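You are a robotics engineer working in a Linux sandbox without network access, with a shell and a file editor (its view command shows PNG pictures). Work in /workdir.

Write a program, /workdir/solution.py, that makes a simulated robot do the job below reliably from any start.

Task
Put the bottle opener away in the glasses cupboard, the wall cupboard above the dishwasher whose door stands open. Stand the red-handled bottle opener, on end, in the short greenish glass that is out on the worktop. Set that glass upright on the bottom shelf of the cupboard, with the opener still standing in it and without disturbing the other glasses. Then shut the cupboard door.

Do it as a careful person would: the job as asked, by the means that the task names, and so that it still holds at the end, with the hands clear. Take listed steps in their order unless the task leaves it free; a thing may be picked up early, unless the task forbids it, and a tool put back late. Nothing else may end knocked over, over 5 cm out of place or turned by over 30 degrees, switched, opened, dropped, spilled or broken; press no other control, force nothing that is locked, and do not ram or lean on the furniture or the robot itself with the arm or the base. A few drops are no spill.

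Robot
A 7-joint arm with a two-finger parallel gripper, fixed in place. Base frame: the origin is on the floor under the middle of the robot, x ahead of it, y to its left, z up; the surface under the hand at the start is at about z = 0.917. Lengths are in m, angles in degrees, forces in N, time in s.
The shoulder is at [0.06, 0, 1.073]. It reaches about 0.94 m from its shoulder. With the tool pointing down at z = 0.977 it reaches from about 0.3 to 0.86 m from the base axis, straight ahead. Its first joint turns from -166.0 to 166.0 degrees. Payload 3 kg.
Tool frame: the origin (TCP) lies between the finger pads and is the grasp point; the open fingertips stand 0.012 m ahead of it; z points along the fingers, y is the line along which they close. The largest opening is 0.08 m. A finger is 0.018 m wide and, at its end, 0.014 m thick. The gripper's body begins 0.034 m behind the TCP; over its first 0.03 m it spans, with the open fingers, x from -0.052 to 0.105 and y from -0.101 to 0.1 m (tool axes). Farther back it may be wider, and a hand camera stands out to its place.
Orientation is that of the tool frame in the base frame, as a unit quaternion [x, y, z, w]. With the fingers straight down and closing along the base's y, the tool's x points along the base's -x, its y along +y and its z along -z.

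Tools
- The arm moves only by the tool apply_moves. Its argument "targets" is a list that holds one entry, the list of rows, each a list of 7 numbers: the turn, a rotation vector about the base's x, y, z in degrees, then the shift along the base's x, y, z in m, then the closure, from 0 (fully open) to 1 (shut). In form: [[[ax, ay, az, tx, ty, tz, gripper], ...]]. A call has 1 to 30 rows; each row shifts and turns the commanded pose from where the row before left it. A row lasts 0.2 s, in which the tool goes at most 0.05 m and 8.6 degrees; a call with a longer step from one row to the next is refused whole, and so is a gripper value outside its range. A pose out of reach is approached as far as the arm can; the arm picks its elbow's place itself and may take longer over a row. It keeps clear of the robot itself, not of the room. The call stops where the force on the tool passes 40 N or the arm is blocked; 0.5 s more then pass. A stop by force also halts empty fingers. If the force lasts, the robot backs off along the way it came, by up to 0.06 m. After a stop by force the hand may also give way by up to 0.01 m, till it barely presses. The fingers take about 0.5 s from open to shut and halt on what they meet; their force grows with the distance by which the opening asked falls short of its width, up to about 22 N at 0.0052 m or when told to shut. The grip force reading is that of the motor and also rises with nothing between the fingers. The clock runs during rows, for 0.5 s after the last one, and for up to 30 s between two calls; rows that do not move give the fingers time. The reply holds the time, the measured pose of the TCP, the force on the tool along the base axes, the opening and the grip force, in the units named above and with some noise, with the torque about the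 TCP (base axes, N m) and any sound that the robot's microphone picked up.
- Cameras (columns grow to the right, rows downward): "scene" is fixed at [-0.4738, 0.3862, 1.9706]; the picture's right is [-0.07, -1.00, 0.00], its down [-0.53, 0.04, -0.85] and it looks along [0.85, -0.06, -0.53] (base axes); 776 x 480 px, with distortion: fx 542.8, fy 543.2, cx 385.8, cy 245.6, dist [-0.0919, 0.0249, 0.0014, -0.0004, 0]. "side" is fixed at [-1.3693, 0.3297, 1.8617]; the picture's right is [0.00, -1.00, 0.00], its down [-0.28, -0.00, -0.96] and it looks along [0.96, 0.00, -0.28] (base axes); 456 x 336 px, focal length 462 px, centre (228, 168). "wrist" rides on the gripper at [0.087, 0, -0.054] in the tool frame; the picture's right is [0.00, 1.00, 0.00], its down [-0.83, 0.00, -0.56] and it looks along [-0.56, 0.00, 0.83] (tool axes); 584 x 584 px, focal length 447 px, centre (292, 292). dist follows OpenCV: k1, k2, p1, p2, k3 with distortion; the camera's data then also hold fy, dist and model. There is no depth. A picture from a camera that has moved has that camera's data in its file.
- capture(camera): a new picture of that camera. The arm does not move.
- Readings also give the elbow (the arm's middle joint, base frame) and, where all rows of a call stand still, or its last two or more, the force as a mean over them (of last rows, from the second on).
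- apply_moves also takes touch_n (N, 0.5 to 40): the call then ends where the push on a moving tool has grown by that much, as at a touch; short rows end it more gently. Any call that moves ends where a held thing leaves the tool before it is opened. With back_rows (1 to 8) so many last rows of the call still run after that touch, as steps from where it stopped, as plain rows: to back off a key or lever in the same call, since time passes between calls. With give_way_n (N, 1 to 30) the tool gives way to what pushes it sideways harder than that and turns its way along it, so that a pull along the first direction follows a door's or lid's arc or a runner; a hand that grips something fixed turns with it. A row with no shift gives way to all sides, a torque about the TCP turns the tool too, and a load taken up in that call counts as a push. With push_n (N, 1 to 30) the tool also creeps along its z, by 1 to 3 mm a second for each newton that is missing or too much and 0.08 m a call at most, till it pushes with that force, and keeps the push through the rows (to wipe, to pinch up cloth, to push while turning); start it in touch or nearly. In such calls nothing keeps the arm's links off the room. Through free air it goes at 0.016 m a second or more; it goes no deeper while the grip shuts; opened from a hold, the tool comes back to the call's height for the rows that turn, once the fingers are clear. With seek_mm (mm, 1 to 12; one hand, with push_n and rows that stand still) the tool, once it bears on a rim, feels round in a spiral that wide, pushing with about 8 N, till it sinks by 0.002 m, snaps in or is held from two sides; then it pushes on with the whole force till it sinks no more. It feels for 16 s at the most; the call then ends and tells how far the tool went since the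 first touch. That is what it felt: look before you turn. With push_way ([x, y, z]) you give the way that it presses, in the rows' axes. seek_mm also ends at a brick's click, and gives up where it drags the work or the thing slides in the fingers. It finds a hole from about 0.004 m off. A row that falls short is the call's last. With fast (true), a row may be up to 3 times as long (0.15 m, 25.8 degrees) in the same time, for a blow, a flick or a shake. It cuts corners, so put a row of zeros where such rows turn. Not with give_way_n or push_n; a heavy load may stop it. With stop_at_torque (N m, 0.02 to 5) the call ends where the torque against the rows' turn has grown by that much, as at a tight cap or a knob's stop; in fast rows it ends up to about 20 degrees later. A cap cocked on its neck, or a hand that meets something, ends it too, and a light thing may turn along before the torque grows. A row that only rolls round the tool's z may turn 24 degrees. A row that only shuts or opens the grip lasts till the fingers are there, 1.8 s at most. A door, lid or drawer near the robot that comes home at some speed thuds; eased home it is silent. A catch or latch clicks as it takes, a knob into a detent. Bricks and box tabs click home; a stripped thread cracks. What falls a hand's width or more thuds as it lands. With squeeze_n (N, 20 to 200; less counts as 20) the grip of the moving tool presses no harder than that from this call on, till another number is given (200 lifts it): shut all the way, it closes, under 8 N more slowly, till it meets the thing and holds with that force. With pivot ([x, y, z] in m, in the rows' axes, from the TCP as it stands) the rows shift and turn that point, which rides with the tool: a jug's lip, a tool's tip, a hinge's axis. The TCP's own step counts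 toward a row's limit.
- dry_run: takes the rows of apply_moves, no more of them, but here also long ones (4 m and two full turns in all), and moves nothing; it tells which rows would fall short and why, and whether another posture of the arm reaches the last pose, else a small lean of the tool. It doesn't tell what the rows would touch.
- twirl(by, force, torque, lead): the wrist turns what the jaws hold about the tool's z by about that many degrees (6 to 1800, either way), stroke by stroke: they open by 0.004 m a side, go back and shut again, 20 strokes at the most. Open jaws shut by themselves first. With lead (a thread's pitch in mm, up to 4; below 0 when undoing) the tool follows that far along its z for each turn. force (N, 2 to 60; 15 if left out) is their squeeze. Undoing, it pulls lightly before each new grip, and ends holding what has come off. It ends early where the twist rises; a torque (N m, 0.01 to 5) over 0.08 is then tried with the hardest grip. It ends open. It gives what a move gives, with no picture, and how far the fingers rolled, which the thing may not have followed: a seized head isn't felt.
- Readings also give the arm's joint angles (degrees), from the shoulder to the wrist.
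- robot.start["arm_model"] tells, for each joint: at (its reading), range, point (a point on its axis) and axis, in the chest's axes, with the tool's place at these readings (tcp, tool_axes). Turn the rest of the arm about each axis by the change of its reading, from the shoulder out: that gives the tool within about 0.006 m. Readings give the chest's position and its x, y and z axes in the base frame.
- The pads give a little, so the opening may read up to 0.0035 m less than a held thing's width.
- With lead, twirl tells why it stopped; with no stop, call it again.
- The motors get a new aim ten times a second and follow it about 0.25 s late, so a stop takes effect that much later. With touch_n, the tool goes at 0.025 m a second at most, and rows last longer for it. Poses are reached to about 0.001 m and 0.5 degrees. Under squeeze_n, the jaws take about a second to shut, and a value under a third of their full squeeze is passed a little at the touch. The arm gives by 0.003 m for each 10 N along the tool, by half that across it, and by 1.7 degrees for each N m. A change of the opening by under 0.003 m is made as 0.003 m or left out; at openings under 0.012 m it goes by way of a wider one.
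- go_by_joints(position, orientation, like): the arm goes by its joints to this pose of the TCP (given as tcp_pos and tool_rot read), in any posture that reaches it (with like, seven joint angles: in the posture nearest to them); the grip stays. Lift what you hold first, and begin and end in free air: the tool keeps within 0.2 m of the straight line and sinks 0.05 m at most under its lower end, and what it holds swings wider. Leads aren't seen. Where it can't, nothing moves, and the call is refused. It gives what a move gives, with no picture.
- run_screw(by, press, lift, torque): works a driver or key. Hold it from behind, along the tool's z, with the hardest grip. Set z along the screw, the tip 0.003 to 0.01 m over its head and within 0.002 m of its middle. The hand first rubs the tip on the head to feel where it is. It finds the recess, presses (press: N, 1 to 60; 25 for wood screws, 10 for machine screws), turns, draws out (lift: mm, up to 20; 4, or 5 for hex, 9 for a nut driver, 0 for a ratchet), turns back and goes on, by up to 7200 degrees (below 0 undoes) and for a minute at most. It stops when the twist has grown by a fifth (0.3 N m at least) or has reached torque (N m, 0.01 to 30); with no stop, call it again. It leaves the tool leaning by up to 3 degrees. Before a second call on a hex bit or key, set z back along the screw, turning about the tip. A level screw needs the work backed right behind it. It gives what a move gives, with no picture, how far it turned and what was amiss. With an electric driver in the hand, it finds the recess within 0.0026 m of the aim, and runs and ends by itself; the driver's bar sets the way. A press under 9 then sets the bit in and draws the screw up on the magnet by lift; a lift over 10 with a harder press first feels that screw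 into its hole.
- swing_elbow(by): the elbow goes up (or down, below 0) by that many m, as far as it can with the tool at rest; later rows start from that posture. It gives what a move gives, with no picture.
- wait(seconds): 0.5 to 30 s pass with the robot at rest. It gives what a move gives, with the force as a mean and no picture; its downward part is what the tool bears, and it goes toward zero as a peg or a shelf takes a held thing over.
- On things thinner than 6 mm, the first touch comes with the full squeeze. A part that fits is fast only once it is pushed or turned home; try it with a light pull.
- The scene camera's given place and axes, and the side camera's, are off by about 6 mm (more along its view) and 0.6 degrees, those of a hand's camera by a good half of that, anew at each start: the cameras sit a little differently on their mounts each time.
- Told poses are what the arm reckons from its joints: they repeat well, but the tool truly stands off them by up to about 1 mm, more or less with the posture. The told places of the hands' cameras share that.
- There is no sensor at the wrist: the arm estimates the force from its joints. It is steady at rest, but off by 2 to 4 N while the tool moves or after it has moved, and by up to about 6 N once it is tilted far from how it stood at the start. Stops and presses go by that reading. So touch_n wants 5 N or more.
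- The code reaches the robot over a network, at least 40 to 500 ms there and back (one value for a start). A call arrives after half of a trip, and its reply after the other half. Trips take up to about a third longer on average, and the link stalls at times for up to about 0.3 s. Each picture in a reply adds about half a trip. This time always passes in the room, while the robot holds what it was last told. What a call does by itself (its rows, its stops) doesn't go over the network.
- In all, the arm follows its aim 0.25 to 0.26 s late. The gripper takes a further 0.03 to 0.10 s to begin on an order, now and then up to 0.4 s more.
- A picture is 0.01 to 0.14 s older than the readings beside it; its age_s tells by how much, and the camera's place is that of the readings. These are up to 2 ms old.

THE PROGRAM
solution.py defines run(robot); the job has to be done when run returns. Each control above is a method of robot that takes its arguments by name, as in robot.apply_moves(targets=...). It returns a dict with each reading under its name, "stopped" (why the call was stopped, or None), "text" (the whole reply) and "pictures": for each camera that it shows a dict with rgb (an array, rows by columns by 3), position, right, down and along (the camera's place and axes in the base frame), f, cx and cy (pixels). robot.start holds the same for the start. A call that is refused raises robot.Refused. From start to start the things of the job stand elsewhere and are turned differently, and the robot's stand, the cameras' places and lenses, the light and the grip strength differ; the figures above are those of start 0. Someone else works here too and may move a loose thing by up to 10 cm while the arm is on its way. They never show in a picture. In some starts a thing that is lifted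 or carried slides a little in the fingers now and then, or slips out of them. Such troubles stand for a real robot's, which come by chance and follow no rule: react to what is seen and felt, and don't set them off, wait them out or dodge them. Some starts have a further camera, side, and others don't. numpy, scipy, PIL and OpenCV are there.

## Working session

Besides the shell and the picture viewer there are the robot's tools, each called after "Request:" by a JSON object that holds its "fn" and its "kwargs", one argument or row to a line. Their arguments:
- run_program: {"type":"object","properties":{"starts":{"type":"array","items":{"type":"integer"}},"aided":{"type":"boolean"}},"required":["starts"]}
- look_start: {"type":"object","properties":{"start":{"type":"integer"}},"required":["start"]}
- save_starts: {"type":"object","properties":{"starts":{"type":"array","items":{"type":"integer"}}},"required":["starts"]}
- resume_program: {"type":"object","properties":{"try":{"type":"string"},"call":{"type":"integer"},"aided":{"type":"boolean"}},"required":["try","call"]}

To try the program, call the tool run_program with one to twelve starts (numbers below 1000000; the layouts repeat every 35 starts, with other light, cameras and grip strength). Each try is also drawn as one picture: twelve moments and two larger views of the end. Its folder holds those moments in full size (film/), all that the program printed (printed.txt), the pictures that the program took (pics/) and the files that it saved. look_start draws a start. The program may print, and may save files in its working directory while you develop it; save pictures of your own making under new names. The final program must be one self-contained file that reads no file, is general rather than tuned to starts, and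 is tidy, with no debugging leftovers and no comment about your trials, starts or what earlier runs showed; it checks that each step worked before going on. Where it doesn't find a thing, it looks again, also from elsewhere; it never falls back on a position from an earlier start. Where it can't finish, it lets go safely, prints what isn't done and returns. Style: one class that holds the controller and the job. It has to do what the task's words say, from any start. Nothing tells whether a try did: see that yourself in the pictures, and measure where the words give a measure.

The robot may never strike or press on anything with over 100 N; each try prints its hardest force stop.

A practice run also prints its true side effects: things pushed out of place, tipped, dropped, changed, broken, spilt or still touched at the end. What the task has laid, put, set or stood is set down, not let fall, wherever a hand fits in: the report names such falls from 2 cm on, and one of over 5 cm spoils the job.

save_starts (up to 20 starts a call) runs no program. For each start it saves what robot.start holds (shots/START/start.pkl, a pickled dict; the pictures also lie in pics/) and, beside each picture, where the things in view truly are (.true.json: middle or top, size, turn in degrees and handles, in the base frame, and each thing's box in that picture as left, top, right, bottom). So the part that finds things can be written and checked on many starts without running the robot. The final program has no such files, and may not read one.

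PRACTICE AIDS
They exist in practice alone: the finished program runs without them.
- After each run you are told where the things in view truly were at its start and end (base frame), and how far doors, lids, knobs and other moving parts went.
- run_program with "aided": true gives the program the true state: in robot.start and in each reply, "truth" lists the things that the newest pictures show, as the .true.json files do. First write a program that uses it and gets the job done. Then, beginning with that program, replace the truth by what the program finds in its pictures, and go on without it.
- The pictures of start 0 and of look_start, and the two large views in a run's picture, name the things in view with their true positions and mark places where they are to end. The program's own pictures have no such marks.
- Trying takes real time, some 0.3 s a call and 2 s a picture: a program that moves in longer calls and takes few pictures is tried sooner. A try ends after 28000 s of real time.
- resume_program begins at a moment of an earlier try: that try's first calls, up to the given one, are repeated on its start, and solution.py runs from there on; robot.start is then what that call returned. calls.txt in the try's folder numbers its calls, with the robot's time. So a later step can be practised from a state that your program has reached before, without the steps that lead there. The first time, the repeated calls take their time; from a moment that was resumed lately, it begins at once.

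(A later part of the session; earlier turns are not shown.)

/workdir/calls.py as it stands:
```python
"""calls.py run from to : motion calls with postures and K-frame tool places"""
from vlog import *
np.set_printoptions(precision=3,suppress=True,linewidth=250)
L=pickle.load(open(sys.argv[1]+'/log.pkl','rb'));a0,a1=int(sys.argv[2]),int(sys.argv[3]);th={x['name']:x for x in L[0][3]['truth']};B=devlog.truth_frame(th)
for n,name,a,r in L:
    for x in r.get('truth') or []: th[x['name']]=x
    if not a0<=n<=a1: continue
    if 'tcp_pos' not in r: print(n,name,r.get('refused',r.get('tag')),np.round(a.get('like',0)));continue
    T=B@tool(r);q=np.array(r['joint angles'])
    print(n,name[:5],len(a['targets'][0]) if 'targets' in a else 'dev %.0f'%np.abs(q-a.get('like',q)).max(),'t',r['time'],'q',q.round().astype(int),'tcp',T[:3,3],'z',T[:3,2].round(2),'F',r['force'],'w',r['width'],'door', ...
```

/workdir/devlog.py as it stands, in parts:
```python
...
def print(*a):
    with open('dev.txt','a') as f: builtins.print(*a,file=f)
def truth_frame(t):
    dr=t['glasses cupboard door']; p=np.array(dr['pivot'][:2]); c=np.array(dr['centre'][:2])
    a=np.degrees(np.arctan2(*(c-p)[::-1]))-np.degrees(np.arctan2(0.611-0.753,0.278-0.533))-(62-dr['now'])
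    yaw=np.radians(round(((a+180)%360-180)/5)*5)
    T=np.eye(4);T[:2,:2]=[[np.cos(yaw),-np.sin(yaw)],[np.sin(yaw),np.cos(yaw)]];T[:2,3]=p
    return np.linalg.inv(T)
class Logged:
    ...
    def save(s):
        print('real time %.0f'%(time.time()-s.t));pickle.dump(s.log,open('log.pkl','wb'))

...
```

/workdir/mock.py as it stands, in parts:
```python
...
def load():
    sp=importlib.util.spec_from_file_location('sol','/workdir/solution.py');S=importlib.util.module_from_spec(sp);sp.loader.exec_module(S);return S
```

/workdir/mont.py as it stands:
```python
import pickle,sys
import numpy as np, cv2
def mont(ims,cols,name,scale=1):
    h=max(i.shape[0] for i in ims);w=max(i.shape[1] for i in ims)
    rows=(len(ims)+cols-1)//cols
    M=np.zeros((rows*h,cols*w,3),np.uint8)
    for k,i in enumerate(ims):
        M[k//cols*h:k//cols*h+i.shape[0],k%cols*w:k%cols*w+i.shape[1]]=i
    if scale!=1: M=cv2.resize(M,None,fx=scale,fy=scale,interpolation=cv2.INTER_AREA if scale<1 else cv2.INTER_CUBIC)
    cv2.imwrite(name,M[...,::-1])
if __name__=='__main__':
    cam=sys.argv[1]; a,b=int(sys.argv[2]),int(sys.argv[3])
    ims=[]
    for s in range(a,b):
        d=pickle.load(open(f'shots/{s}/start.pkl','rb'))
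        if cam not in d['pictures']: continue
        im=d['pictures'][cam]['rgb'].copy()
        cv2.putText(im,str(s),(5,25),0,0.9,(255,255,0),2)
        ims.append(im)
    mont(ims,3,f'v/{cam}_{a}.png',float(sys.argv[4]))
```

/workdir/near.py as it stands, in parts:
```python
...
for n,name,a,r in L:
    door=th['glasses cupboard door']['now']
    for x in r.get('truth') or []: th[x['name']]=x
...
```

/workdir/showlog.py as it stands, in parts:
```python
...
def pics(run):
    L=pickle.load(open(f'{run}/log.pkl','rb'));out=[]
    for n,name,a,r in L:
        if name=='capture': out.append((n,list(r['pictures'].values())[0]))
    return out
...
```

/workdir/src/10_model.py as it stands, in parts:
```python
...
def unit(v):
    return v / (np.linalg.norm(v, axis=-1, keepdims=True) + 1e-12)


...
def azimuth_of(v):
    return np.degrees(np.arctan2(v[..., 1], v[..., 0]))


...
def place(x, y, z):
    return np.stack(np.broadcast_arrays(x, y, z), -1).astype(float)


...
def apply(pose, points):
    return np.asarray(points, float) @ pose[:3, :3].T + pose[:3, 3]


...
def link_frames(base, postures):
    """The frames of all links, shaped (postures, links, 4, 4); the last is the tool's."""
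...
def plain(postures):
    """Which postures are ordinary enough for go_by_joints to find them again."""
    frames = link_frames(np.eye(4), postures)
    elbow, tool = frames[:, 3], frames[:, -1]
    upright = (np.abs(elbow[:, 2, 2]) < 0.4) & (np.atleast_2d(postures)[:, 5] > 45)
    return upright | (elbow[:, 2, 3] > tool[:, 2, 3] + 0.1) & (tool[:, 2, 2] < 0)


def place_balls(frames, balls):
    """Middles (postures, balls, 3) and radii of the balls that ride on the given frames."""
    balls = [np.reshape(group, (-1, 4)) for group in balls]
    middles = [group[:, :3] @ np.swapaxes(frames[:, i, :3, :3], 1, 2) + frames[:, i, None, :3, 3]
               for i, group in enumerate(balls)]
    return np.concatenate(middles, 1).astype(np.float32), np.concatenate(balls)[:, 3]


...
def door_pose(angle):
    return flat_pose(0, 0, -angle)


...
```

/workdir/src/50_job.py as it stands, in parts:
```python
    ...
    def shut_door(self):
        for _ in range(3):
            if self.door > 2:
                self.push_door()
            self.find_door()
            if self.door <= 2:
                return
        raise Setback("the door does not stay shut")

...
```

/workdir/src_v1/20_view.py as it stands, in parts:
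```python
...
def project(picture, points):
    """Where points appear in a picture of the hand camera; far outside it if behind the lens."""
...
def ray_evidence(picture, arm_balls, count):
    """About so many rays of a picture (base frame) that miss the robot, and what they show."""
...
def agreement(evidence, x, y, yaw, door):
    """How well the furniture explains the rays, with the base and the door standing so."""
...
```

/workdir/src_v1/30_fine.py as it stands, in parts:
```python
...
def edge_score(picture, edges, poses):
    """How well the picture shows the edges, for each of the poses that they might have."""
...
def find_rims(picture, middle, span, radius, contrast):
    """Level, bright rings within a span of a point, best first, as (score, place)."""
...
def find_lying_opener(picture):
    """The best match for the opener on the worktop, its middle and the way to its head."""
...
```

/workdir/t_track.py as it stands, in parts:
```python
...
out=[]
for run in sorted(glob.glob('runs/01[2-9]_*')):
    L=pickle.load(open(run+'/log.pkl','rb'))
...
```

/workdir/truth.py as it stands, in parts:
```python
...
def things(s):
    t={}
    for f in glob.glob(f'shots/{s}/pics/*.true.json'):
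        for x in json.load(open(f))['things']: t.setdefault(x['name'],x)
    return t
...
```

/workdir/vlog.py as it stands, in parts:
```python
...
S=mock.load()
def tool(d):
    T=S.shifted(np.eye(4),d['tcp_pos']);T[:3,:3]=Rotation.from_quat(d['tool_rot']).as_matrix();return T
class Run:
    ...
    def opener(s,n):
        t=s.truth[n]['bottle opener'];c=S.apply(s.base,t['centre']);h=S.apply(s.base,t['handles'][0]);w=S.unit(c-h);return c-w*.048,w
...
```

```bash
cd /workdir; export OMP_NUM_THREADS=1 OPENBLAS_NUM_THREADS=1; cat > t_door.py <<'E'
from vlog import *
import truth,time
rng=np.random.default_rng(0)
for s in range(40):
    st=pickle.load(open(f'shots/{s}/start.pkl','rb'));B=devlog.truth_frame(truth.things(s))
    m,r=S.place_balls(S.link_frames(np.eye(4),np.array(st['joint angles'])),S.LINK_BALLS)
    t=time.time();ev=[S.ray_evidence(st['pictures']['scene'],(m[0],r+.005),10000)]
    stand=np.array([*B[:2,3],S.azimuth_of(B[:3,0])])
    A=np.arange(0,106,1.0);sc=np.array([S.agreement(ev,*stand,a) for a in A]);t=time.time()-t
    cam=S.apply(B,st['pictures']['scene']['position'])
    print(s,stand.round(2),'cam',cam.round(2),'door',A[sc.argmax()],'gain %.3f'%(sc.max()-sc[np.abs(A-A[sc.argmax()])>5].max()),'t %.1f'%t)
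E
python3 t_door.py
```

```text
0 [-0.53 -0.75  0.  ] cam [-1.01 -0.37  1.97] door 62.0 gain 0.053 t 0.4
1 [-0.63 -0.8  45.  ] cam [-0.24 -1.12  1.92] door 58.0 gain 0.002 t 0.4
2 [-0.53 -0.65  0.  ] cam [-1.33  0.07  2.01] door 62.0 gain 0.012 t 0.6
3 [-0.78 -0.5   0.  ] cam [-0.46 -1.02  2.07] door 60.0 gain 0.005 t 0.4
4 [-0.58 -0.9  45.  ] cam [-1.13 -0.29  1.73] door 61.0 gain 0.030 t 0.3
5 [-0.53 -0.65 45.  ] cam [-1.42  0.02  1.86] door 60.0 gain 0.012 t 0.4
6 [-0.53 -0.75 90.  ] cam [-0.36  0.61  1.67] door 60.0 gain 0.002 t 0.4
7 [-0.88 -0.5   0.  ] cam [-0.27 -1.11  2.01] door 70.0 gain 0.000 t 0.4
8 [-0.58 -0.7  45.  ] cam [-0.21 -1.2   1.92] door 62.0 gain 0.001 t 0.4
9 [-0.68 -0.5   0.  ] cam [-0.4 -1.2  1.9] door 69.0 gain 0.000 t 0.4
10 [-0.68 -0.6  45.  ] cam [-0.47 -1.48  2.07] door 59.0 gain 0.003 t 0.4
11 [-0.68 -0.6  45.  ] cam [-0.5  -1.04  2.04] door 61.0 gain 0.003 t 0.4
12 [-0.63 -0.45  0.  ] cam [-0.55 -0.97  2.1 ] door 61.0 gain 0.005 t 0.4
13 [-0.63 -0.75  0.  ] cam [-1.2  -0.2   1.58] door 61.0 gain 0.023 t 0.3
14 [-0.58 -0.7  45.  ] cam [-0.26 -1.31  1.73] door 63.0 gain 0.000 t 0.4
15 [-0.58 -0.7  45.  ] cam [-0.24 -1.25  1.85] door 58.0 gain 0.001 t 0.4
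16 [-0.53 -0.65 45.  ] cam [-1.25  0.08  2.11] door 61.0 gain 0.016 t 0.4
17 [-0.58 -0.6  45.  ] cam [-0.59 -1.49  2.02] door 60.0 gain 0.004 t 0.3
18 [-0.58 -0.7  45.  ] cam [-2.33  0.24  1.94] door 59.0 gain 0.002 t 0.4
19 [-0.53 -0.75  0.  ] cam [-0.91 -0.43  2.06] door 61.0 gain 0.050 t 0.4
20 [-0.58 -0.7  45.  ] cam [-0.36 -1.14  2.01] door 63.0 gain 0.001 t 0.3
21 [-0.63 -0.75 45.  ] cam [-0.34 -1.32  1.71] door 64.0 gain 0.001 t 0.3
22 [-0.58 -0.7  45.  ] cam [-0.25 -0.99  2.14] door 58.0 gain 0.002 t 0.3
23 [-0.58 -0.7  45.  ] cam [-0.29 -1.2   1.92] door 71.0 gain 0.000 t 0.3
24 [-0.63 -0.65  0.  ] cam [-0.45  0.63  1.64] door 59.0 gain 0.006 t 0.4
25 [-0.53 -0.75 90.  ] cam [-0.82 -0.38  2.14] door 62.0 gain 0.056 t 0.4
26 [-0.68 -0.5   0.  ] cam [-0.51 -0.96  2.11] door 60.0 gain 0.010 t 0.3
27 [-0.78 -0.5   0.  ] cam [-0.64 -1.14  1.84] door 62.0 gain 0.009 t 0.3
28 [-0.58 -0.7  45.  ] cam [-1.35 -0.03  2.03] door 63.0 gain 0.016 t 0.3
29 [-0.58 -0.8  45.  ] cam [-0.9  -0.29  2.1 ] door 62.0 gain 0.051 t 0.4
30 [-0.63 -0.65 45.  ] cam [-0.42 -1.46  2.14] door 66.0 gain 0.002 t 0.3
31 [-0.68 -0.6  45.  ] cam [-0.51 -1.12  1.96] door 61.0 gain 0.004 t 0.3
32 [-0.53 -0.65  0.  ] cam [-1.35 -0.1   2.07] door 61.0 gain 0.016 t 0.4
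33 [-0.63 -0.55  0.  ] cam [-1.18  0.03  1.54] door 55.0 gain 0.003 t 0.3
34 [-0.83 -0.55  0.  ] cam [-0.31 -1.15  2.02] door 58.0 gain 0.005 t 0.3
35 [-0.53 -0.75  0.  ] cam [-0.86 -0.3   2.11] door 61.0 gain 0.061 t 0.4
36 [-0.63 -0.8  45.  ] cam [-0.98 -0.23  2.01] door 62.0 gain 0.043 t 0.4
37 [-0.53 -0.65  0.  ] cam [-1.36 -0.02  2.03] door 59.0 gain 0.013 t 0.5
38 [-0.78 -0.5   0.  ] cam [-0.25 -1.21  1.88] door 64.0 gain 0.001 t 0.3
39 [-0.58 -0.9  45.  ] cam [-0.94 -0.39  2.03] door 62.0 gain 0.044 t 0.5
```

```bash
cd /workdir; export OMP_NUM_THREADS=1 OPENBLAS_NUM_THREADS=1; python3 - <<'E'
from vlog import *
import glob
np.set_printoptions(precision=2,suppress=True,linewidth=250)
out=[]
for run in sorted(glob.glob('runs/0*_*')):
    try: L=pickle.load(open(run+'/log.pkl','rb'))
    except Exception: continue
    for n,name,a,r in L:
        if name!='go_by_joints' or 'like' not in a or r.get('stopped'): continue
        like=np.array(a['like']);q=np.array(r.get('joint angles',like));f=S.link_frames(np.eye(4),np.array([q,like]))
        m,_=S.place_balls(f,S.LINK_BALLS);e=np.linalg.norm(m[0]-m[1],axis=1)[8:].max()*1000
        out.append((-1 if 'refused' in r else e,abs(f[1,3,2,2]),f[1,3,2,3]-f[1,-1,2,3],f[1,-1,2,2],S.plain(like)[0],*like))
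O=np.array(out);np.save('jumps.npy',O);P=O[O[:,4]>0];print(len(O),len(P))
for lo,hi in((-1,-.2),(-.2,-.15),(-.15,-.1),(-.1,-.05),(-.05,0),(0,.05),(.05,.1),(.1,.2),(.2,1)):
    row=[]
    for a,b in((0,.1),(.1,.2),(.2,.3),(.3,.4),(.4,1)):
        k=(P[:,2]>=lo)&(P[:,2]<hi)&(P[:,1]>=a)&(P[:,1]<b);row.append('%2d/%2d/%3d'%((P[k,0]>40).sum(),(P[k,0]<0).sum(),k.sum()))
    print(lo,hi,*row,sep='\t')
for lo,hi in((-110,-70),(-70,-50),(-50,-35),(-35,-20),(-20,0),(0,100)):
    k=(P[:,6]>=lo)&(P[:,6]<hi);print('q2',lo,hi,(P[k,0]>40).sum(),(P[k,0]<0).sum(),k.sum())
for lo,hi in((-1,-.7),(-.7,-.4),(-.4,-.2),(-.2,0),(0,.2),(.2,1)):
    k=(P[:,3]>=lo)&(P[:,3]<hi);print('toolz',lo,hi,(P[k,0]>40).sum(),(P[k,0]<0).sum(),k.sum())
print(P[(P[:,0]>40)|(P[:,0]<0)].round(2))
E
```

```text
Traceback (most recent call last):
  File "<stdin>", line 8, in <module>
ValueError: too many values to unpack (expected 4)
```

```bash
cd /workdir; export OMP_NUM_THREADS=1 OPENBLAS_NUM_THREADS=1; cat > t_jumps.py <<'E'
from vlog import *
import glob
np.set_printoptions(precision=2,suppress=True,linewidth=250)
out=[]
for run in sorted(glob.glob('runs/0*_*')):
    try: L=pickle.load(open(run+'/log.pkl','rb'))
    except Exception: continue
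    if len(L[0])!=4: continue
    for n,name,a,r in L:
        if name!='go_by_joints' or 'like' not in a or r.get('stopped'): continue
        like=np.array(a['like']);q=np.array(r.get('joint angles',like));f=S.link_frames(np.eye(4),np.array([q,like]))
        m,_=S.place_balls(f,S.LINK_BALLS);e=np.linalg.norm(m[0]-m[1],axis=1)[8:].max()*1000
        out.append((-1 if 'refused' in r else e,abs(f[1,3,2,2]),f[1,3,2,3]-f[1,-1,2,3],f[1,-1,2,2],S.plain(like)[0],*like))
O=np.array(out);np.save('jumps.npy',O);P=O[O[:,4]>0];print(len(O),len(P))
for lo,hi in((-1,-.2),(-.2,-.15),(-.15,-.1),(-.1,-.05),(-.05,0),(0,.05),(.05,.1),(.1,.2),(.2,1)):
    row=[]
    for a,b in((0,.1),(.1,.2),(.2,.3),(.3,.4),(.4,1)):
        k=(P[:,2]>=lo)&(P[:,2]<hi)&(P[:,1]>=a)&(P[:,1]<b);row.append('%2d/%2d/%3d'%((P[k,0]>40).sum(),(P[k,0]<0).sum(),k.sum()))
    print(lo,hi,*row,sep='\t')
for lo,hi in((-110,-70),(-70,-50),(-50,-35),(-35,-20),(-20,0),(0,100)):
    k=(P[:,6]>=lo)&(P[:,6]<hi);print('q2',lo,hi,(P[k,0]>40).sum(),(P[k,0]<0).sum(),k.sum())
for lo,hi in((-1,-.7),(-.7,-.4),(-.4,-.2),(-.2,0),(0,.2),(.2,1)):
    k=(P[:,3]>=lo)&(P[:,3]<hi);print('toolz',lo,hi,(P[k,0]>40).sum(),(P[k,0]<0).sum(),k.sum())
print(P[(P[:,0]>40)|(P[:,0]<0)].round(2))
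E
python3 t_jumps.py
```

```text
1466 1246
-1	-0.2	 0/ 2/ 13	 0/ 0/  4	 1/ 4/ 10	 1/ 0/  5	 0/ 0/  0
-0.2	-0.15	 0/ 6/ 41	 0/ 1/  3	 0/ 0/  8	 1/ 0/  7	 0/ 0/  0
-0.15	-0.1	 0/ 0/ 23	 0/ 2/ 10	 0/ 1/  6	 1/ 1/  4	 0/ 0/  0
-0.1	-0.05	 0/ 0/ 14	 0/ 0/ 16	 0/ 0/ 25	 0/ 0/ 14	 0/ 0/  0
-0.05	0	 0/ 0/ 21	 0/ 0/ 20	 0/ 0/ 12	 1/ 0/ 11	 0/ 0/  0
0	0.05	 1/ 0/ 59	 0/ 0/ 23	 0/ 1/ 14	 0/ 0/  7	 0/ 0/  0
0.05	0.1	 0/ 0/ 30	 0/ 0/ 21	 0/ 0/  7	 0/ 0/  5	 0/ 0/  0
0.1	0.2	 0/ 2/111	 0/ 1/ 38	 0/ 0/ 19	 0/ 0/ 14	 0/ 0/ 36
0.2	1	 0/ 0/354	 0/ 0/101	 0/ 0/ 52	 0/ 1/ 42	 0/ 0/ 46
q2 -110 -70 2 2 5
q2 -70 -50 2 2 32
q2 -50 -35 0 0 77
q2 -35 -20 0 1 216
q2 -20 0 1 4 357
q2 0 100 1 13 559
toolz -1 -0.7 0 0 497
toolz -0.7 -0.4 4 4 290
toolz -0.4 -0.2 0 1 157
toolz -0.2 0 0 2 98
toolz 0 0.2 0 6 66
toolz 0.2 1 2 9 138
[[ 333.72    0.37   -0.32   -0.56    1.     64.81  -91.76  -21.46  109.25  -40.68   97.63   -6.49]
 [  -1.      0.27   -0.21    0.41    1.    -31.52   28.25  -34.75   62.91  135.61  117.96   10.61]
 [  -1.      0.22   -0.13   -0.08    1.    -79.96  -13.21  -78.65   83.84   71.57   84.79 -120.38]
 [  -1.      0.06   -0.15    0.13    1.    -63.04   23.45   -8.8    60.73  -91.81   59.31  -60.57]
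 [  -1.      0.     -0.19    0.08    1.    -41.06    0.14  -67.7    79.3    96.93  100.9  -167.38]
 [  -1.      0.04   -0.17    0.07    1.    -48.8     2.59  -64.47   79.3    96.8    93.28 -172.95]
 [  -1.      0.02   -0.19    0.1     1.    -52.89    1.49  -69.5    79.3    98.53   98.25 -167.09]
 [  -1.      0.05   -0.22    0.17    1.    -39.85   -2.96  -67.64   79.3    99.71  101.38 -176.  ]
 [  -1.      0.1    -0.19    0.19    1.    -43.97    6.02  -70.27   79.3   109.07  103.71 -174.5 ]
 [  -1.      0.06   -0.21    0.22    1.    -36.84    3.35  -77.55   79.3   107.74   97.15 -173.81]
 [  -1.      0.4     0.34    0.4     1.    -93.3    25.12   70.09  167.13 -111.87  134.74  -53.91]
 [  -1.      0.12   -0.13   -0.52    1.    -88.34  -26.97  -15.81   92.61   57.12  115.83  -26.09]
 [  -1.      0.15   -0.13   -0.05    1.    -44.8    15.75   34.1    69.45   81.35  115.75    6.42]
 [  -1.      0.3    -0.1     0.48    1.    -54.25   44.7    25.5    60.85   98.54  122.15 -104.4 ]
 [  -1.      0.24   -0.22    0.35    1.    -70.06  -19.07  -46.07   97.56 -129.81  116.46 -121.23]
 [  -1.      0.05   -0.15   -0.28    1.     39.2   -63.     -3.28  137.05   69.22   87.49   -8.13]
 [  -1.      0.07    0.13    0.43    1.     77.71   19.18   11.69  110.19 -113.22  107.92  -62.71]
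 [  -1.      0.12   -0.15   -0.56    1.     10.92  -59.06   -8.02  127.54   29.16   68.18  -42.16]
 [  -1.      0.24   -0.24   -0.56    1.      6.69  -77.82  -14.17  131.04  -10.35   69.85   -6.62]
 [ 124.83    0.36   -0.15   -0.49    1.      4.86  -55.98  -25.66  119.34   36.89   93.06  -31.36]
 [ 105.57    0.36   -0.15   -0.49    1.      5.22  -57.49  -25.36  120.11   36.26   92.73  -30.14]
 [  -1.      0.18    0.1     0.83    1.     96.8    17.33  -37.77  128.7  -113.67  133.51   -8.11]
 [  56.45    0.05    0.01    0.28    1.     66.05  -19.33   -8.11  128.13 -108.7    94.75  -63.78]
 [ 294.27    0.33   -0.      0.49    1.    -79.6    22.23  119.86  124.65 -138.34   99.71  -35.45]
 [  -1.      0.24    0.01    0.37    1.     57.79   47.17  -19.44   66.01  -91.28  110.77  -49.48]
 [  -1.      0.26   -0.24   -0.49    1.     11.55  -77.21  -15.63  130.1    34.34   89.42  -13.43]
 [  -1.      0.      0.18    0.56    1.     56.39   -3.17    3.29  143.8   -91.75  134.51  -71.99]
 [ 157.34    0.24   -0.21   -0.49    1.     23.67  -70.39  -14.98  130.57   27.72   74.55   -9.27]]
```

```bash
cd /workdir; export OMP_NUM_THREADS=1 OPENBLAS_NUM_THREADS=1; cat > t_door2.py <<'E'
from vlog import *
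import glob
np.set_printoptions(precision=2,suppress=True,linewidth=250)
A=np.arange(-3,108,.25)
B,F,W=S.DOOR_BOTTOM,S.DOOR_FACE,S.DOOR_WIDTH
E0=S.DOOR_EDGES
for run in sorted(glob.glob('runs/01[2-9]_*')):
    R=Run(run)
    for n in R.pics:
        if 'find_door' not in (R.tags[n] or ''): continue
        t=R.truth[n]['glasses cupboard door']['now'];x=.009 if t>40 else F
        E=[((x,-.05,B),(x,-W,B),(0,0,1),'wood'),*E0[1:]]
        sc=np.array([S.edge_score(R.pics[n],[e],S.door_pose(A)) for e in E])
        tot=sc.sum(0) if t<40 else sc[:2].sum(0);far=np.abs(A-t)>4
        print(run[5:],n,t,'per edge',[(float(A[s.argmax()]),round(float(s.max()),2)) for s in (sc[0],sc[1],sc[2]+sc[3])],'tot',A[tot.argmax()],round(tot.max(),2),'false',A[far][tot[far].argmax()],round(tot[far].max(),2))
E
python3 t_door2.py
```

```text
012_start0 9 62.0 per edge [(61.5, 0.65), (92.5, 0.79), (41.0, 0.06)] tot 60.25 1.02 false 92.5 0.88
012_start0 72 -0.0 per edge [(2.75, 0.23), (-0.5, 0.79), (0.25, 1.29)] tot 0.25 1.38 false 9.0 0.83
012_start1 8 62.0 per edge [(61.0, 0.8), (87.5, 0.79), (90.75, 0.08)] tot 60.5 1.46 false 87.5 0.78
012_start1 67 -0.0 per edge [(1.5, 0.29), (-0.25, 0.79), (0.5, 1.34)] tot 0.5 1.66 false 5.0 0.76
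012_start26 8 62.0 per edge [(61.75, 0.76), (102.5, 0.77), (60.5, 0.09)] tot 61.5 1.13 false 102.5 0.74
012_start26 95 -0.0 per edge [(1.5, 0.18), (-0.5, 0.65), (0.5, 0.87)] tot 0.25 1.02 false 8.0 0.64
012_start6 14 62.0 per edge [(62.25, 0.8), (85.5, 0.7), (36.75, 0.1)] tot 62.0 1.42 false 85.5 0.72
012_start6 77 -0.0 per edge [(2.0, 0.18), (-0.5, 0.8), (0.0, 1.4)] tot 0.0 1.45 false 8.5 0.48
013_start10 8 62.0 per edge [(62.0, 0.7), (89.5, 0.79), (98.25, 0.08)] tot 62.25 1.0 false 89.5 0.78
013_start10 71 -0.0 per edge [(2.0, 0.24), (-0.5, 0.72), (0.5, 1.19)] tot 0.5 1.21 false 4.5 0.79
013_start11 8 62.0 per edge [(62.25, 0.59), (93.75, 0.8), (104.25, 0.07)] tot 62.25 0.83 false 93.75 0.8
013_start11 76 -0.0 per edge [(1.75, 0.28), (-0.5, 0.57), (0.25, 1.15)] tot 0.25 1.17 false 8.75 0.48
013_start11 87 -0.0 per edge [(1.25, 0.29), (-0.5, 0.62), (0.25, 1.23)] tot 0.25 1.36 false 8.75 0.37
013_start12 9 62.0 per edge [(62.0, 0.77), (101.0, 0.75), (42.75, 0.09)] tot 61.5 1.1 false 101.0 0.73
013_start12 71 -0.0 per edge [(1.75, 0.26), (-0.75, 0.72), (0.0, 1.21)] tot 0.0 1.11 false 4.25 0.76
013_start13 7 62.0 per edge [(61.0, 0.81), (91.25, 0.75), (94.5, 0.07)] tot 60.5 1.29 false 91.25 0.77
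013_start14 8 62.0 per edge [(61.5, 0.82), (103.25, 0.79), (60.25, 0.08)] tot 61.5 0.9 false 103.25 0.77
013_start14 74 -0.0 per edge [(1.25, 0.27), (-2.25, 0.55), (0.25, 1.0)] tot 0.25 1.14 false 8.5 0.48
013_start15 8 62.0 per edge [(61.25, 0.81), (96.25, 0.74), (102.25, 0.08)] tot 61.75 1.0 false 96.25 0.75
013_start15 86 -0.0 per edge [(2.0, 0.31), (-0.5, 0.66), (0.5, 1.04)] tot 0.5 1.2 false 8.5 0.59
013_start2 9 62.0 per edge [(62.0, 0.84), (95.5, 0.7), (101.5, 0.07)] tot 61.25 1.25 false 95.5 0.7
013_start2 103 -0.0 per edge [(2.0, 0.3), (-0.75, 0.78), (0.0, 1.25)] tot -0.25 1.48 false 8.5 0.71
013_start3 9 62.0 per edge [(63.0, 0.8), (93.25, 0.82), (34.5, 0.1)] tot 62.0 1.19 false 93.25 0.84
013_start34 8 62.0 per edge [(61.5, 0.8), (97.75, 0.74), (42.0, 0.06)] tot 61.5 1.32 false 97.75 0.73
013_start34 70 -0.0 per edge [(2.0, 0.29), (-0.25, 0.67), (0.75, 1.03)] tot 0.75 1.22 false 9.0 0.61
013_start4 9 62.0 per edge [(61.25, 0.95), (95.25, 0.79), (42.0, 0.16)] tot 60.25 1.42 false 95.25 0.8
013_start4 198 -0.0 per edge [(3.0, 0.19), (-0.25, 0.77), (0.5, 1.21)] tot 0.25 1.37 false 9.5 0.73
013_start5 9 62.0 per edge [(61.0, 0.83), (90.75, 0.76), (96.0, 0.06)] tot 61.5 1.24 false 90.75 0.74
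013_start5 87 -0.0 per edge [(1.75, 0.27), (-0.25, 0.77), (0.75, 1.22)] tot 0.5 1.58 false 9.25 0.73
013_start8 9 62.0 per edge [(61.5, 0.82), (95.75, 0.75), (34.5, 0.08)] tot 61.75 1.28 false 95.75 0.75
013_start8 66 -0.0 per edge [(1.0, 0.25), (-0.5, 0.69), (0.0, 1.25)] tot 0.0 1.55 false 8.0 0.4
```

```bash
cd /workdir; export OMP_NUM_THREADS=1 OPENBLAS_NUM_THREADS=1; cat > t_head.py <<'E'
from vlog import *
import glob
np.set_printoptions(precision=2,suppress=True,linewidth=250)
def head(pic,m,w):
    return S.find_rims(pic,S.place(*(m+.099*w)[:2],S.WORKTOP+.004),.005,.018,.6)[0][0]
for run in sorted(glob.glob('runs/01[2-9]_*')):
    R=Run(run)
    for n in R.pics:
        if 'find_opener' not in (R.tags[n] or ''): continue
        m,w=R.opener(n);pic=R.pics[n];u=S.project(pic,np.array([m-.022*w,m+.065*w,m+.118*w]));inside=((u>0)&(u<584)).all(1)
        if not inside[:2].any(): continue
        w=S.unit(w*(1,1,0));mt,mm,ww=S.find_lying_opener(pic)
        print(run[9:],n,inside.astype(int),'d %.2f'%np.linalg.norm(pic['position']-m),'%.2f %.2f'%(head(pic,m,w),head(pic,m+.042*w,-w)),'match %.2f'%mt,'' if ww is None else 'dot %.2f'%(ww@w),end=' | ')
    print()
E
python3 t_head.py
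```

```text
start0 18 [1 1 1] d 0.37 0.52 0.02 match 0.90 dot 1.00 | start0 24 [1 1 1] d 0.13 0.41 0.03 match 0.94 dot 1.00 | 
start1 15 [1 1 1] d 0.45 0.26 0.06 match 0.95 dot 1.00 | start1 19 [1 1 1] d 0.14 0.44 0.03 match 0.91 dot 1.00 | 
start26 17 [1 1 1] d 0.34 0.29 0.10 match 0.93 dot 1.00 | start26 20 [1 1 0] d 0.15 0.09 0.17 match 0.87 dot 1.00 | start26 40 [1 1 1] d 0.38 0.25 0.05 match 0.92 dot 1.00 | start26 45 [1 1 1] d 0.14 0.49 0.09 match 0.92 dot 1.00 | 
start6 21 [1 1 1] d 0.38 0.46 0.04 match 0.95 dot 1.00 | start6 24 [1 1 1] d 0.14 0.42 0.07 match 0.93 dot 1.00 | 
start10 17 [1 1 1] d 0.43 0.28 0.05 match 0.95 dot 1.00 | start10 22 [1 1 1] d 0.15 0.48 0.10 match 0.94 dot 1.00 | 
start11 16 [1 1 1] d 0.40 0.59 0.06 match 0.93 dot 1.00 | start11 24 [1 1 1] d 0.14 0.31 0.12 match 0.91 dot 1.00 | 
start12 17 [0 1 1] d 0.36 0.48 0.00 match 0.91 dot -1.00 | start12 20 [1 1 0] d 0.17 0.28 0.04 match 0.87 dot 1.00 | start12 25 [1 1 1] d 0.15 0.44 0.10 match 0.93 dot 1.00 | 
start13 16 [1 1 1] d 0.36 0.33 0.05 match 0.90 dot 1.00 | start13 19 [1 1 1] d 0.13 0.40 0.05 match 0.92 dot 1.00 | start13 34 [0 1 1] d 0.36 0.21 0.00 match 0.90 dot -1.00 | start13 38 [1 1 1] d 0.21 0.38 0.02 match 0.81 dot -1.00 | start13 40 [1 1 0] d 0.17 0.30 0.13 match 0.84 dot -1.00 | start13 70 [1 1 1] d 0.45 0.33 0.02 match 0.85 dot 1.00 | start13 76 [1 1 1] d 0.13 0.46 0.05 match 0.94 dot 1.00 | start13 92 [1 1 1] d 0.38 0.47 0.08 match 0.92 dot 1.00 | start13 97 [1 1 1] d 0.13 0.42 0.11 match 0.94 dot 1.00 | start13 111 [1 1 1] d 0.29 0.32 0.07 match 0.10 dot 0.97 | start13 114 [1 1 1] d 0.37 0.26 0.11 match 0.00  | start13 116 [1 1 1] d 0.40 0.30 0.07 match 0.00  | start13 118 [1 1 1] d 0.37 0.40 0.12 match 0.89 dot 1.00 | start13 120 [1 1 1] d 0.37 0.42 0.10 match 0.89 dot 1.00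 | start13 122 [1 1 1] d 0.37 0.41 0.10 match 0.88 dot 1.00 | start13 124 [1 1 1] d 0.37 0.41 0.11 match 0.89 dot 1.00 | 
start14 18 [1 1 1] d 0.44 0.50 0.07 match 0.91 dot 1.00 | start14 27 [1 1 1] d 0.21 0.22 0.07 match 0.81 dot 1.00 | start14 29 [1 1 1] d 0.13 0.36 0.09 match 0.89 dot 1.00 | 
start15 16 [1 1 1] d 0.35 0.49 0.20 match 0.89 dot 1.00 | start15 20 [1 1 1] d 0.14 0.40 0.17 match 0.93 dot 1.00 | start15 37 [1 1 1] d 0.37 0.45 0.02 match 0.93 dot 1.00 | start15 41 [1 1 1] d 0.15 0.46 0.07 match 0.92 dot 1.00 | 
start2 18 [0 1 1] d 0.38 0.19 0.00 match 0.00  | start2 25 [0 1 1] d 0.38 0.19 0.00 match 0.00  | start2 32 [0 1 1] d 0.44 0.36 0.00 match 0.55 dot 0.99 | start2 40 [1 1 1] d 0.38 0.25 0.10 match 0.85 dot 1.00 | start2 44 [1 1 1] d 0.15 0.50 0.17 match 0.93 dot 1.00 | 
start3 26 [1 1 1] d 0.35 0.38 0.05 match 0.93 dot 1.00 | start3 30 [1 1 1] d 0.14 0.47 0.05 match 0.94 dot 1.00 | 
start34 17 [1 1 1] d 0.38 0.28 0.07 match 0.92 dot 1.00 | start34 20 [1 1 1] d 0.15 0.50 0.08 match 0.94 dot 1.00 | 
start4 15 [1 1 1] d 0.40 0.31 0.08 match 0.81 dot 1.00 | start4 19 [1 1 1] d 0.15 0.43 0.05 match 0.92 dot 1.00 | start4 34 [1 1 1] d 0.37 0.44 0.08 match 0.89 dot 1.00 | start4 37 [1 1 0] d 0.17 0.21 0.11 match 0.87 dot 1.00 | start4 60 [1 1 1] d 0.36 0.59 0.08 match 0.93 dot 1.00 | start4 63 [1 1 1] d 0.15 0.49 0.07 match 0.92 dot 1.00 | start4 117 [1 0 0] d 0.37 0.00 0.05 match 0.00  | start4 120 [1 1 1] d 0.36 0.58 0.04 match 0.88 dot 1.00 | start4 122 [1 1 1] d 0.13 0.35 0.04 match 0.94 dot 1.00 | 
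start5 18 [0 1 1] d 0.38 0.05 0.00 match 0.00  | start5 21 [1 1 1] d 0.40 0.41 0.05 match 0.00  | start5 23 [0 1 1] d 0.37 0.02 0.00 match 0.00  | start5 29 [0 1 1] d 0.44 0.54 0.00 match 0.71 dot 1.00 | start5 35 [1 1 1] d 0.36 0.40 0.12 match 0.92 dot 1.00 | start5 38 [1 1 1] d 0.15 0.52 0.16 match 0.93 dot 1.00 | 
start8 17 [1 1 1] d 0.44 0.35 0.01 match 0.90 dot 1.00 | start8 21 [1 1 1] d 0.14 0.47 0.05 match 0.94 dot 1.00 | 
```

```bash
cd /workdir; export OMP_NUM_THREADS=1 OPENBLAS_NUM_THREADS=1; cat > t_moves.py <<'E'
"""things that move while not held, and slips"""
from vlog import *
import glob
np.set_printoptions(precision=3,suppress=True,linewidth=250)
for run in sorted(sum((glob.glob('runs/%s_*'%p) for p in sys.argv[1:]),[])):
    L=pickle.load(open(run+'/log.pkl','rb'))
    if not L[0][3].get('truth'): continue
    th={x['name']:x for x in L[0][3]['truth']};B=devlog.truth_frame(th);last={};prev=L[0][3];pt=None
    for n,name,a,r in L:
        if 'tcp_pos' not in r: continue
        tcp=S.apply(B,r['tcp_pos'])
        if r['stopped'] and 'left the tool' in r['stopped']: print(run[5:],n,'SLIP t',r['time'],'tcp',tcp,'from',pt,'w before',prev['width'],r['stopped'][:18],r.get('heard'))
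        for x in r.get('truth') or []:
            if x['name'] not in('bottle opener','green glass') or x['centre'][2]>1.7: continue
            c=S.apply(B,x['centre']);o=last.get(x['name']);last[x['name']]=c
            held=lambda w:(.01<w<.03 if x['name']=='bottle opener' else False) or .05<w<.072 and r['finger_force']>5
            if o is not None and np.linalg.norm(c-o)>.008 and c[2]<1.2 and not held(r['width']) and not held(prev['width']):
                print(run[5:],n,'t',r['time'],x['name'],o,'->',c,'tcp',pt,tcp,'dist %.3f %.3f'%(np.linalg.norm(pt-o),np.linalg.norm(tcp-o)),'w',r['width'])
        prev=r;pt=tcp
E
python3 t_moves.py 012 013
```

```text
013_start13 27 SLIP t 56.9 tcp [-0.119 -0.5    1.038] from [-0.13  -0.556  1.012] w before 0.0207 stopped in row 12: None
013_start13 36 t 75.2 bottle opener [-0.048 -0.485  0.922] -> [-0.09  -0.464  0.924] tcp [-0.062 -0.465  1.006] [-0.064 -0.475  0.992] dist 0.088 0.073 w 0.0799
013_start13 37 t 76.8 bottle opener [-0.09  -0.464  0.924] -> [-0.114 -0.443  0.922] tcp [-0.064 -0.475  0.992] [-0.05  -0.489  0.992] dist 0.074 0.083 w 0.0799
013_start13 89 SLIP t 183.2 tcp [-0.002 -0.314  1.135] from [-0.109 -0.278  1.135] w before 0.0187 stopped in row 8:  None
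013_start13 90 t 185.4 bottle opener [ 0.225 -0.409  0.927] -> [ 0.23  -0.424  0.917] tcp [-0.002 -0.314  1.135] [-0.002 -0.314  1.135] dist 0.323 0.322 w 0.0799
013_start13 108 SLIP t 222.7 tcp [-0.078 -0.267  1.102] from [-0.056 -0.251  1.081] w before 0.0194 stopped in row 5:  None
013_start14 25 t 57.4 bottle opener [ 0.113 -0.465  0.922] -> [ 0.035 -0.412  0.921] tcp [ 0.126 -0.378  0.981] [ 0.16  -0.436  0.989] dist 0.106 0.087 w 0.0799
013_start15 26 SLIP t 51.1 tcp [-0.053 -0.53   0.97 ] from [-0.052 -0.53   0.926] w before 0.022 stopped in row 6:  None
013_start4 27 SLIP t 60.2 tcp [-0.046 -0.299  1.032] from [-0.046 -0.299  1.032] w before 0.0135 the held thing lef None
013_start4 147 SLIP t 274.6 tcp [-0.08  -0.472  1.035] from [-0.033 -0.426  1.001] w before 0.0675 stopped in row 5:  None
013_start4 158 SLIP t 297.2 tcp [-0.124 -0.447  1.134] from [-0.086 -0.433  1.001] w before 0.0683 stopped in row 8:  thud
```

```bash
cd /workdir; export OMP_NUM_THREADS=1 OPENBLAS_NUM_THREADS=1; python3 - <<'E'
from vlog import *
import glob
np.set_printoptions(precision=1,suppress=True,linewidth=250)
for run in sorted(glob.glob('runs/01[23]_*')):
    L=pickle.load(open(run+'/log.pkl','rb'));th={x['name']:x for x in L[0][3]['truth']};B=devlog.truth_frame(th);s=''
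    for n,name,a,r in L:
        if 'tcp_pos' not in r: continue
        for x in r.get('truth') or []:
            if x['name']=='green glass' and x['centre'][2]<1.7 and .05<r['width']<.072 and r['finger_force']>5 and abs(r['width']-.051)>.002:
                T=tool(r);p=S.apply(np.linalg.inv(T),x['centre'])*1000;d=np.subtract(x['centre'],r['tcp_pos']);h=S.unit(T[:3,2]*(1,1,0))
                s+=' | %d %.0fN p%.0f ax %.1f dz %.1f t%s'%(n,r['finger_force'],np.degrees(np.arcsin(-T[2,2])),d@h*1000,d[2]*1000,x['tilt'])
    print(run[5:],s[:330] if 'start4' not in run else s)
E
python3 calls.py runs/013_start4 23 28 | cut -c1-150;python3 calls.py runs/013_start4 145 147 | cut -c1-150; python3 calls.py runs/013_start4 156 158 | cut -c1-150
```

```text
012_start0  | 48 22N p20 ax 11.9 dz -16.4 t0 | 49 22N p20 ax 11.7 dz -16.3 t0 | 50 22N p20 ax 11.8 dz -16.0 t0 | 51 22N p20 ax 12.3 dz -16.4 t0 | 53 21N p20 ax 12.2 dz -16.6 t0 | 54 22N p20 ax 11.7 dz -16.3 t0
012_start1  | 46 40N p20 ax 9.4 dz -16.0 t0 | 47 40N p20 ax 9.6 dz -15.9 t0 | 48 41N p20 ax 10.2 dz -15.1 t0 | 50 40N p20 ax 10.2 dz -15.0 t0 | 51 40N p20 ax 9.9 dz -15.6 t0
012_start26  | 72 32N p20 ax 11.7 dz -16.0 t0 | 73 32N p20 ax 12.2 dz -16.0 t0 | 74 33N p20 ax 12.4 dz -16.1 t0 | 76 32N p20 ax 12.7 dz -16.2 t0 | 77 32N p20 ax 12.7 dz -16.3 t0
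012_start6  | 53 38N p20 ax 11.9 dz -15.1 t0 | 54 37N p20 ax 12.2 dz -15.3 t0 | 55 37N p20 ax 12.3 dz -15.4 t0 | 56 38N p20 ax 12.5 dz -15.3 t0 | 58 37N p20 ax 12.6 dz -14.9 t0 | 59 38N p20 ax 11.8 dz -15.0 t0
013_start10  | 49 26N p20 ax 11.5 dz -15.6 t0 | 50 27N p20 ax 11.3 dz -15.3 t0 | 51 27N p20 ax 11.1 dz -15.3 t0 | 53 26N p20 ax 11.7 dz -15.3 t0 | 54 27N p20 ax 11.2 dz -15.6 t0
013_start11  | 50 25N p20 ax 13.4 dz -16.0 t0 | 51 24N p20 ax 12.5 dz -15.8 t0 | 52 25N p20 ax 12.3 dz -16.2 t0 | 54 25N p20 ax 12.8 dz -15.7 t0 | 55 24N p20 ax 12.8 dz -16.0 t0
013_start12  | 49 28N p20 ax 10.8 dz -15.7 t0 | 50 27N p20 ax 9.8 dz -15.8 t0 | 51 27N p20 ax 11.1 dz -14.8 t1 | 53 28N p20 ax 10.5 dz -15.4 t0 | 54 27N p20 ax 11.0 dz -15.7 t0
013_start13 
013_start14  | 53 40N p20 ax 10.2 dz -16.3 t0 | 54 41N p20 ax 10.6 dz -16.7 t0 | 55 40N p20 ax 9.9 dz -16.3 t0 | 56 41N p20 ax 9.9 dz -15.6 t1 | 58 40N p20 ax 9.7 dz -16.1 t0 | 59 41N p20 ax 10.0 dz -16.2 t0
013_start15  | 64 32N p20 ax 10.0 dz -15.9 t0 | 65 32N p20 ax 10.7 dz -16.2 t0 | 66 32N p20 ax 9.7 dz -16.1 t0 | 68 32N p20 ax 10.0 dz -15.9 t0 | 69 32N p20 ax 10.1 dz -15.9 t0
013_start2  | 82 34N p20 ax 12.4 dz -15.8 t0 | 83 34N p20 ax 12.3 dz -16.0 t0 | 84 33N p20 ax 13.1 dz -15.8 t0 | 85 33N p20 ax 12.3 dz -16.1 t0 | 87 34N p20 ax 12.4 dz -15.4 t0 | 88 33N p20 ax 12.4 dz -16.0 t0
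013_start3  | 55 23N p20 ax 9.9 dz -15.5 t0 | 56 24N p20 ax 10.2 dz -15.6 t0 | 57 23N p20 ax 9.8 dz -15.4 t0 | 58 24N p20 ax 9.6 dz -14.8 t1 | 60 24N p20 ax 9.7 dz -15.7 t0 | 61 23N p20 ax 10.0 dz -15.4 t0
013_start34  | 42 44N p14 ax 11.3 dz -13.9 t0 | 43 44N p14 ax 11.6 dz -14.0 t0 | 44 39N p14 ax 12.6 dz -12.2 t1 | 46 37N p14 ax 14.2 dz -12.1 t3 | 47 37N p13 ax 15.3 dz -11.5 t1
013_start4  | 145 26N p20 ax 13.2 dz -16.1 t0 | 146 26N p20 ax 12.9 dz -15.6 t0 | 156 27N p20 ax 11.6 dz -16.3 t0 | 157 27N p20 ax 11.3 dz -16.6 t0 | 168 26N p20 ax 12.4 dz -16.0 t0 | 169 27N p20 ax 12.3 dz -16.0 t0 | 170 24N p20 ax 13.1 dz -15.2 t2 | 172 24N p20 ax 12.6 dz -15.7 t2 | 173 24N p20 ax 13.1 dz -14.8 t1
013_start5  | 63 21N p20 ax 12.5 dz -15.7 t0 | 64 20N p20 ax 13.2 dz -15.1 t3 | 65 19N p20 ax 13.0 dz -15.5 t3 | 66 20N p20 ax 13.1 dz -15.5 t3 | 68 20N p20 ax 12.3 dz -14.8 t5 | 69 19N p20 ax 13.7 dz -14.2 t3
013_start8  | 45 20N p20 ax 11.0 dz -16.2 t0 | 46 21N p20 ax 10.9 dz -16.3 t0 | 47 21N p20 ax 14.7 dz -14.1 t4 | 48 21N p20 ax 15.3 dz -14.3 t6 | 50 21N p20 ax 15.5 dz -14.4 t7 | 51 21N p20 ax 15.6 dz -14.1 t6
23 apply 5 t 46.5 q [   2   59    6   49   -8   70 -140] tcp [-0.024 -0.25   0.926] z [ 0.05  0.01 -1.  ] F [3.0, -0.7, -0.4] w 0.051 door 62.0  
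24 apply 7 t 48.8 q [   2   59    6   49   -8   70 -140] tcp [-0.024 -0.249  0.926] z [ 0.05  0.01 -1.  ] F [3.0, -0.8, -0.5] w 0.022 door 62.0  
25 apply 11 t 51.7 q [   2   58    7   38   -8   82 -142] tcp [-0.024 -0.25   1.012] z [ 0.06  0.02 -1.  ] F [2.3, -0.7, -1.5] w 0.022 door 62.0  
26 go_by dev 0 t 59.4 q [   6   45    7   59  -31   83 -115] tcp [-0.046 -0.299  1.032] z [ 0.31 -0.31 -0.9 ] F [0.5, -1.9, -1.5] w 0.0135 door 62.0  
27 go_by dev 27 t 60.2 q [   6   44    7   60  -30   82 -114] tcp [-0.046 -0.299  1.032] z [ 0.31 -0.3  -0.9 ] F [1.4, -3.0, -1.0] w 0.0 door 62.0 the
28 apply 7 t 63.0 q [   6   44    7   60  -30   82 -114] tcp [-0.046 -0.299  1.032] z [ 0.31 -0.3  -0.9 ] F [1.6, -2.9, -1.0] w 0.08 door 62.0  
145 apply 7 t 271.1 q [ -23   28   33  115 -106   68  -46] tcp [-0.034 -0.426  0.966] z [ 0.93 -0.18 -0.33] F [1.0, -1.5, -1.7] w 0.0675 door 62.0  
146 apply 5 t 272.8 q [ -24   24   33  115 -103   66  -50] tcp [-0.033 -0.426  1.001] z [ 0.93 -0.17 -0.34] F [1.8, -1.6, -4.3] w 0.0675 door 62.0  
147 apply 28 t 274.6 q [-23  17  37 119 -86  79 -49] tcp [-0.08  -0.472  1.035] z [ 0.84 -0.42 -0.34] F [0.7, -2.6, -2.5] w 0.0 door 62.0 stopped in r
156 apply 7 t 293.2 q [-22  26  38 119 -97  78 -44] tcp [-0.086 -0.434  0.966] z [ 0.89 -0.29 -0.34] F [0.0, -0.7, -1.1] w 0.0683 door 62.0  
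157 apply 6 t 295.1 q [-23  22  38 119 -94  76 -47] tcp [-0.086 -0.433  1.001] z [ 0.89 -0.29 -0.34] F [1.6, -2.2, -4.5] w 0.0683 door 62.0  
158 apply 24 t 297.2 q [-24   4  41 120 -78  76 -60] tcp [-0.124 -0.447  1.134] z [ 0.87 -0.35 -0.34] F [-0.1, -3.4, -2.4] w 0.0 door 62.0 stopped in 
```

```bash
cd /workdir; cp -r src src_v2; cat ed.py
python3 - <<'E'
from ed import *
M,V,F,O,N,J=('src/'+f for f in('10_model.py','20_view.py','30_fine.py','40_motion.py','45_find.py','50_job.py'))
import os
if not os.path.exists(M): raise SystemExit
import inspect,ed;print(inspect.getsource(ed.sub))
E
grep -n "def distance_to" src/*; grep -n "def plain\|def side_grasp\|DOOR_EDGES" src/*; cat t_plan.py
```

```text
def sub(f,a,b,n=1):
    s=open(f).read();assert s.count(a)>=1,(f,a);assert n==0 or s.count(a)==n,(f,a,s.count(a));open(f,'w').write(s.replace(a,b))
def between(f,a,b,new):
    s=open(f).read();i=s.index(a);j=s.index(b,i+1) if b else len(s);open(f,'w').write(s[:i]+new+s[j:])
def sub(f,a,b,n=1):
    s=open(f).read();assert s.count(a)>=1,(f,a);assert n==0 or s.count(a)==n,(f,a,s.count(a));open(f,'w').write(s.replace(a,b))

src/10_model.py:269:def distance_to(points, solids):
src/10_model.py:94:DOOR_EDGES = (
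src/10_model.py:171:def side_grasp(foot, azimuth, pitch):
src/10_model.py:223:def plain(postures):
src/45_find.py:63:            scores = edge_score(picture, DOOR_EDGES, door_pose(angles))
import sys;sys.path.insert(0,'/workdir')
import mock,numpy as np,devlog,time,inspect,truth,glob,json
np.set_printoptions(precision=3,suppress=True,linewidth=200)
S=mock.load()
class M(S.Job):
    def setup(s,start,seed):
        t=truth.things(start);s.TB=devlog.truth_frame(t);K=lambda p:S.apply(s.TB,p);s.notes=[]
        c=K(t['bottle opener']['centre']);w=S.unit((c-K(t['bottle opener']['handles'][0]))*(1,1,0));g=K(t['green glass']['centre'])
        if seed:
            r=np.random.default_rng(seed*100+start)
            while True:
                c2,g2=[p+S.heading(r.uniform(0,360))*r.uniform(0,.1) for p in (c,g)];w=S.heading(r.uniform(0,360))
                L=c2+np.linspace(-.07,.07,9)[:,None]*w
                if np.linalg.norm((L-g2)[:,:2],axis=1).min()>.07 and L[:,0].min()>-.28 and L[:,1].min()>-.6 and g2[0]>-.25 and -.56<g2[1]<-.06 and np.linalg.norm(g2[:2]-(.127,-.018))>.15: break
            c,g=c2,g2
        s.O=[S.place(*(c-w*.048)[:2],S.OPENER_AXIS),w];s.G=S.place(*g[:2],S.WORKTOP);s.L=None;s.D=62.
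        s.T=[K(x['centre']) for f in glob.glob(f'shots/{start}/pics/*.true.json') for x in json.load(open(f))['things'] if x['name']=='water glass']
    def calibrate_camera(s): pass
    def find_kitchen_roughly(s): s.base=s.TB;s.door=62.
    def picture(s): return None
    def see_glass(s,p,near,span):
        if s.glass is not None and s.glass[2]>1.2: s.G=s.glass
        s.glass=s.G;s.lean=s.L;return True
    def find_opener(s): s.opener=s.O
    def check_grip(s): pass
    def check_glass(s,f): pass
    def set_fingers(s,*c):
        who=inspect.stack()[1].function
        s.robot.floor={'pick_opener':.021,'take_glass':.067}.get(who,0) if c[-1]==1 else 0
        return super().set_fingers(*c)
    def set_down(s,pose,b): s.glide(pose,.003);return True
    def creep(s,g): s.glide(g)
    def sweep(s,p,pace,touch=None):
        who=[f.function for f in inspect.stack()[1:4]]
        if touch==12 and 'push_door' in who[0]: s.clicked=True
        try: return super().sweep(p,pace,touch and -1)
        except RuntimeError: s.notes.append('!'+'/'.join(who));raise
    def jump(s,q): s.jumps+=1;return super().jump(q)
    def reach(s,P):
        n=super().reach(P);d=s.travel(s.posture,P[n])
        if d>4: s.notes.append('off %.0f in %s'%(d,'/'.join(f.function for f in inspect.stack()[1:4])))
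        if not S.plain(P[n])[0]: s.notes.append('odd in %s'%'/'.join(f.function for f in inspect.stack()[1:4]))
        return n
    def lay_opener(s): super().lay_opener();s.O=s.opener;s.notes.append('LAID')
    def release(s):
        if inspect.stack()[1].function=='stand_opener':
            s.L=S.azimuth_of(s.tool[:3,2]);s.notes.append('lean %.0f pitch %.0f'%(s.L,np.degrees(np.arcsin(-s.tool[2,2]))))
        super().release()
    def push_glass_in(s): super().push_glass_in();s.notes.append('PUSHED to %.3f'%s.glass[0])
    def push_door(s): super().push_door();s.D=0.
    def take_glass(s,a,p): super().take_glass(a,p);s.notes.append('grasp %.0f %.0f'%(a,p))
    def check_shelf(s): s.notes.append('at %s'%s.glass[:2]);super().check_shelf()
for a in sys.argv[1:]:
    seed,start=([0]+[int(x) for x in a.split(':')])[-2:]
    m=mock.Mock(S,start);t=time.time();j=M(m);j.setup(start,seed);j.jumps=0
    S.search=lambda *a:(np.zeros(3),9)
    S.edge_score=lambda p,e,poses:np.ones(1) if len(poses)==1 else 1-np.abs(np.arange(-3,108,.25)-j.D)
    S.find_rims=lambda *a:[(1,p) for p in j.T]
    S.print=lambda *a:j.notes.append(' '.join(a)[:50] if not a[0].startswith('Done') else 'ok')
    j.work();print(a,'calls',m.calls,'jumps',j.jumps,'path %.0f'%j.travel(np.diff(m.hist,axis=0),0).sum(),'t %.0f'%(time.time()-t),' | '.join(j.notes),flush=True)
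```

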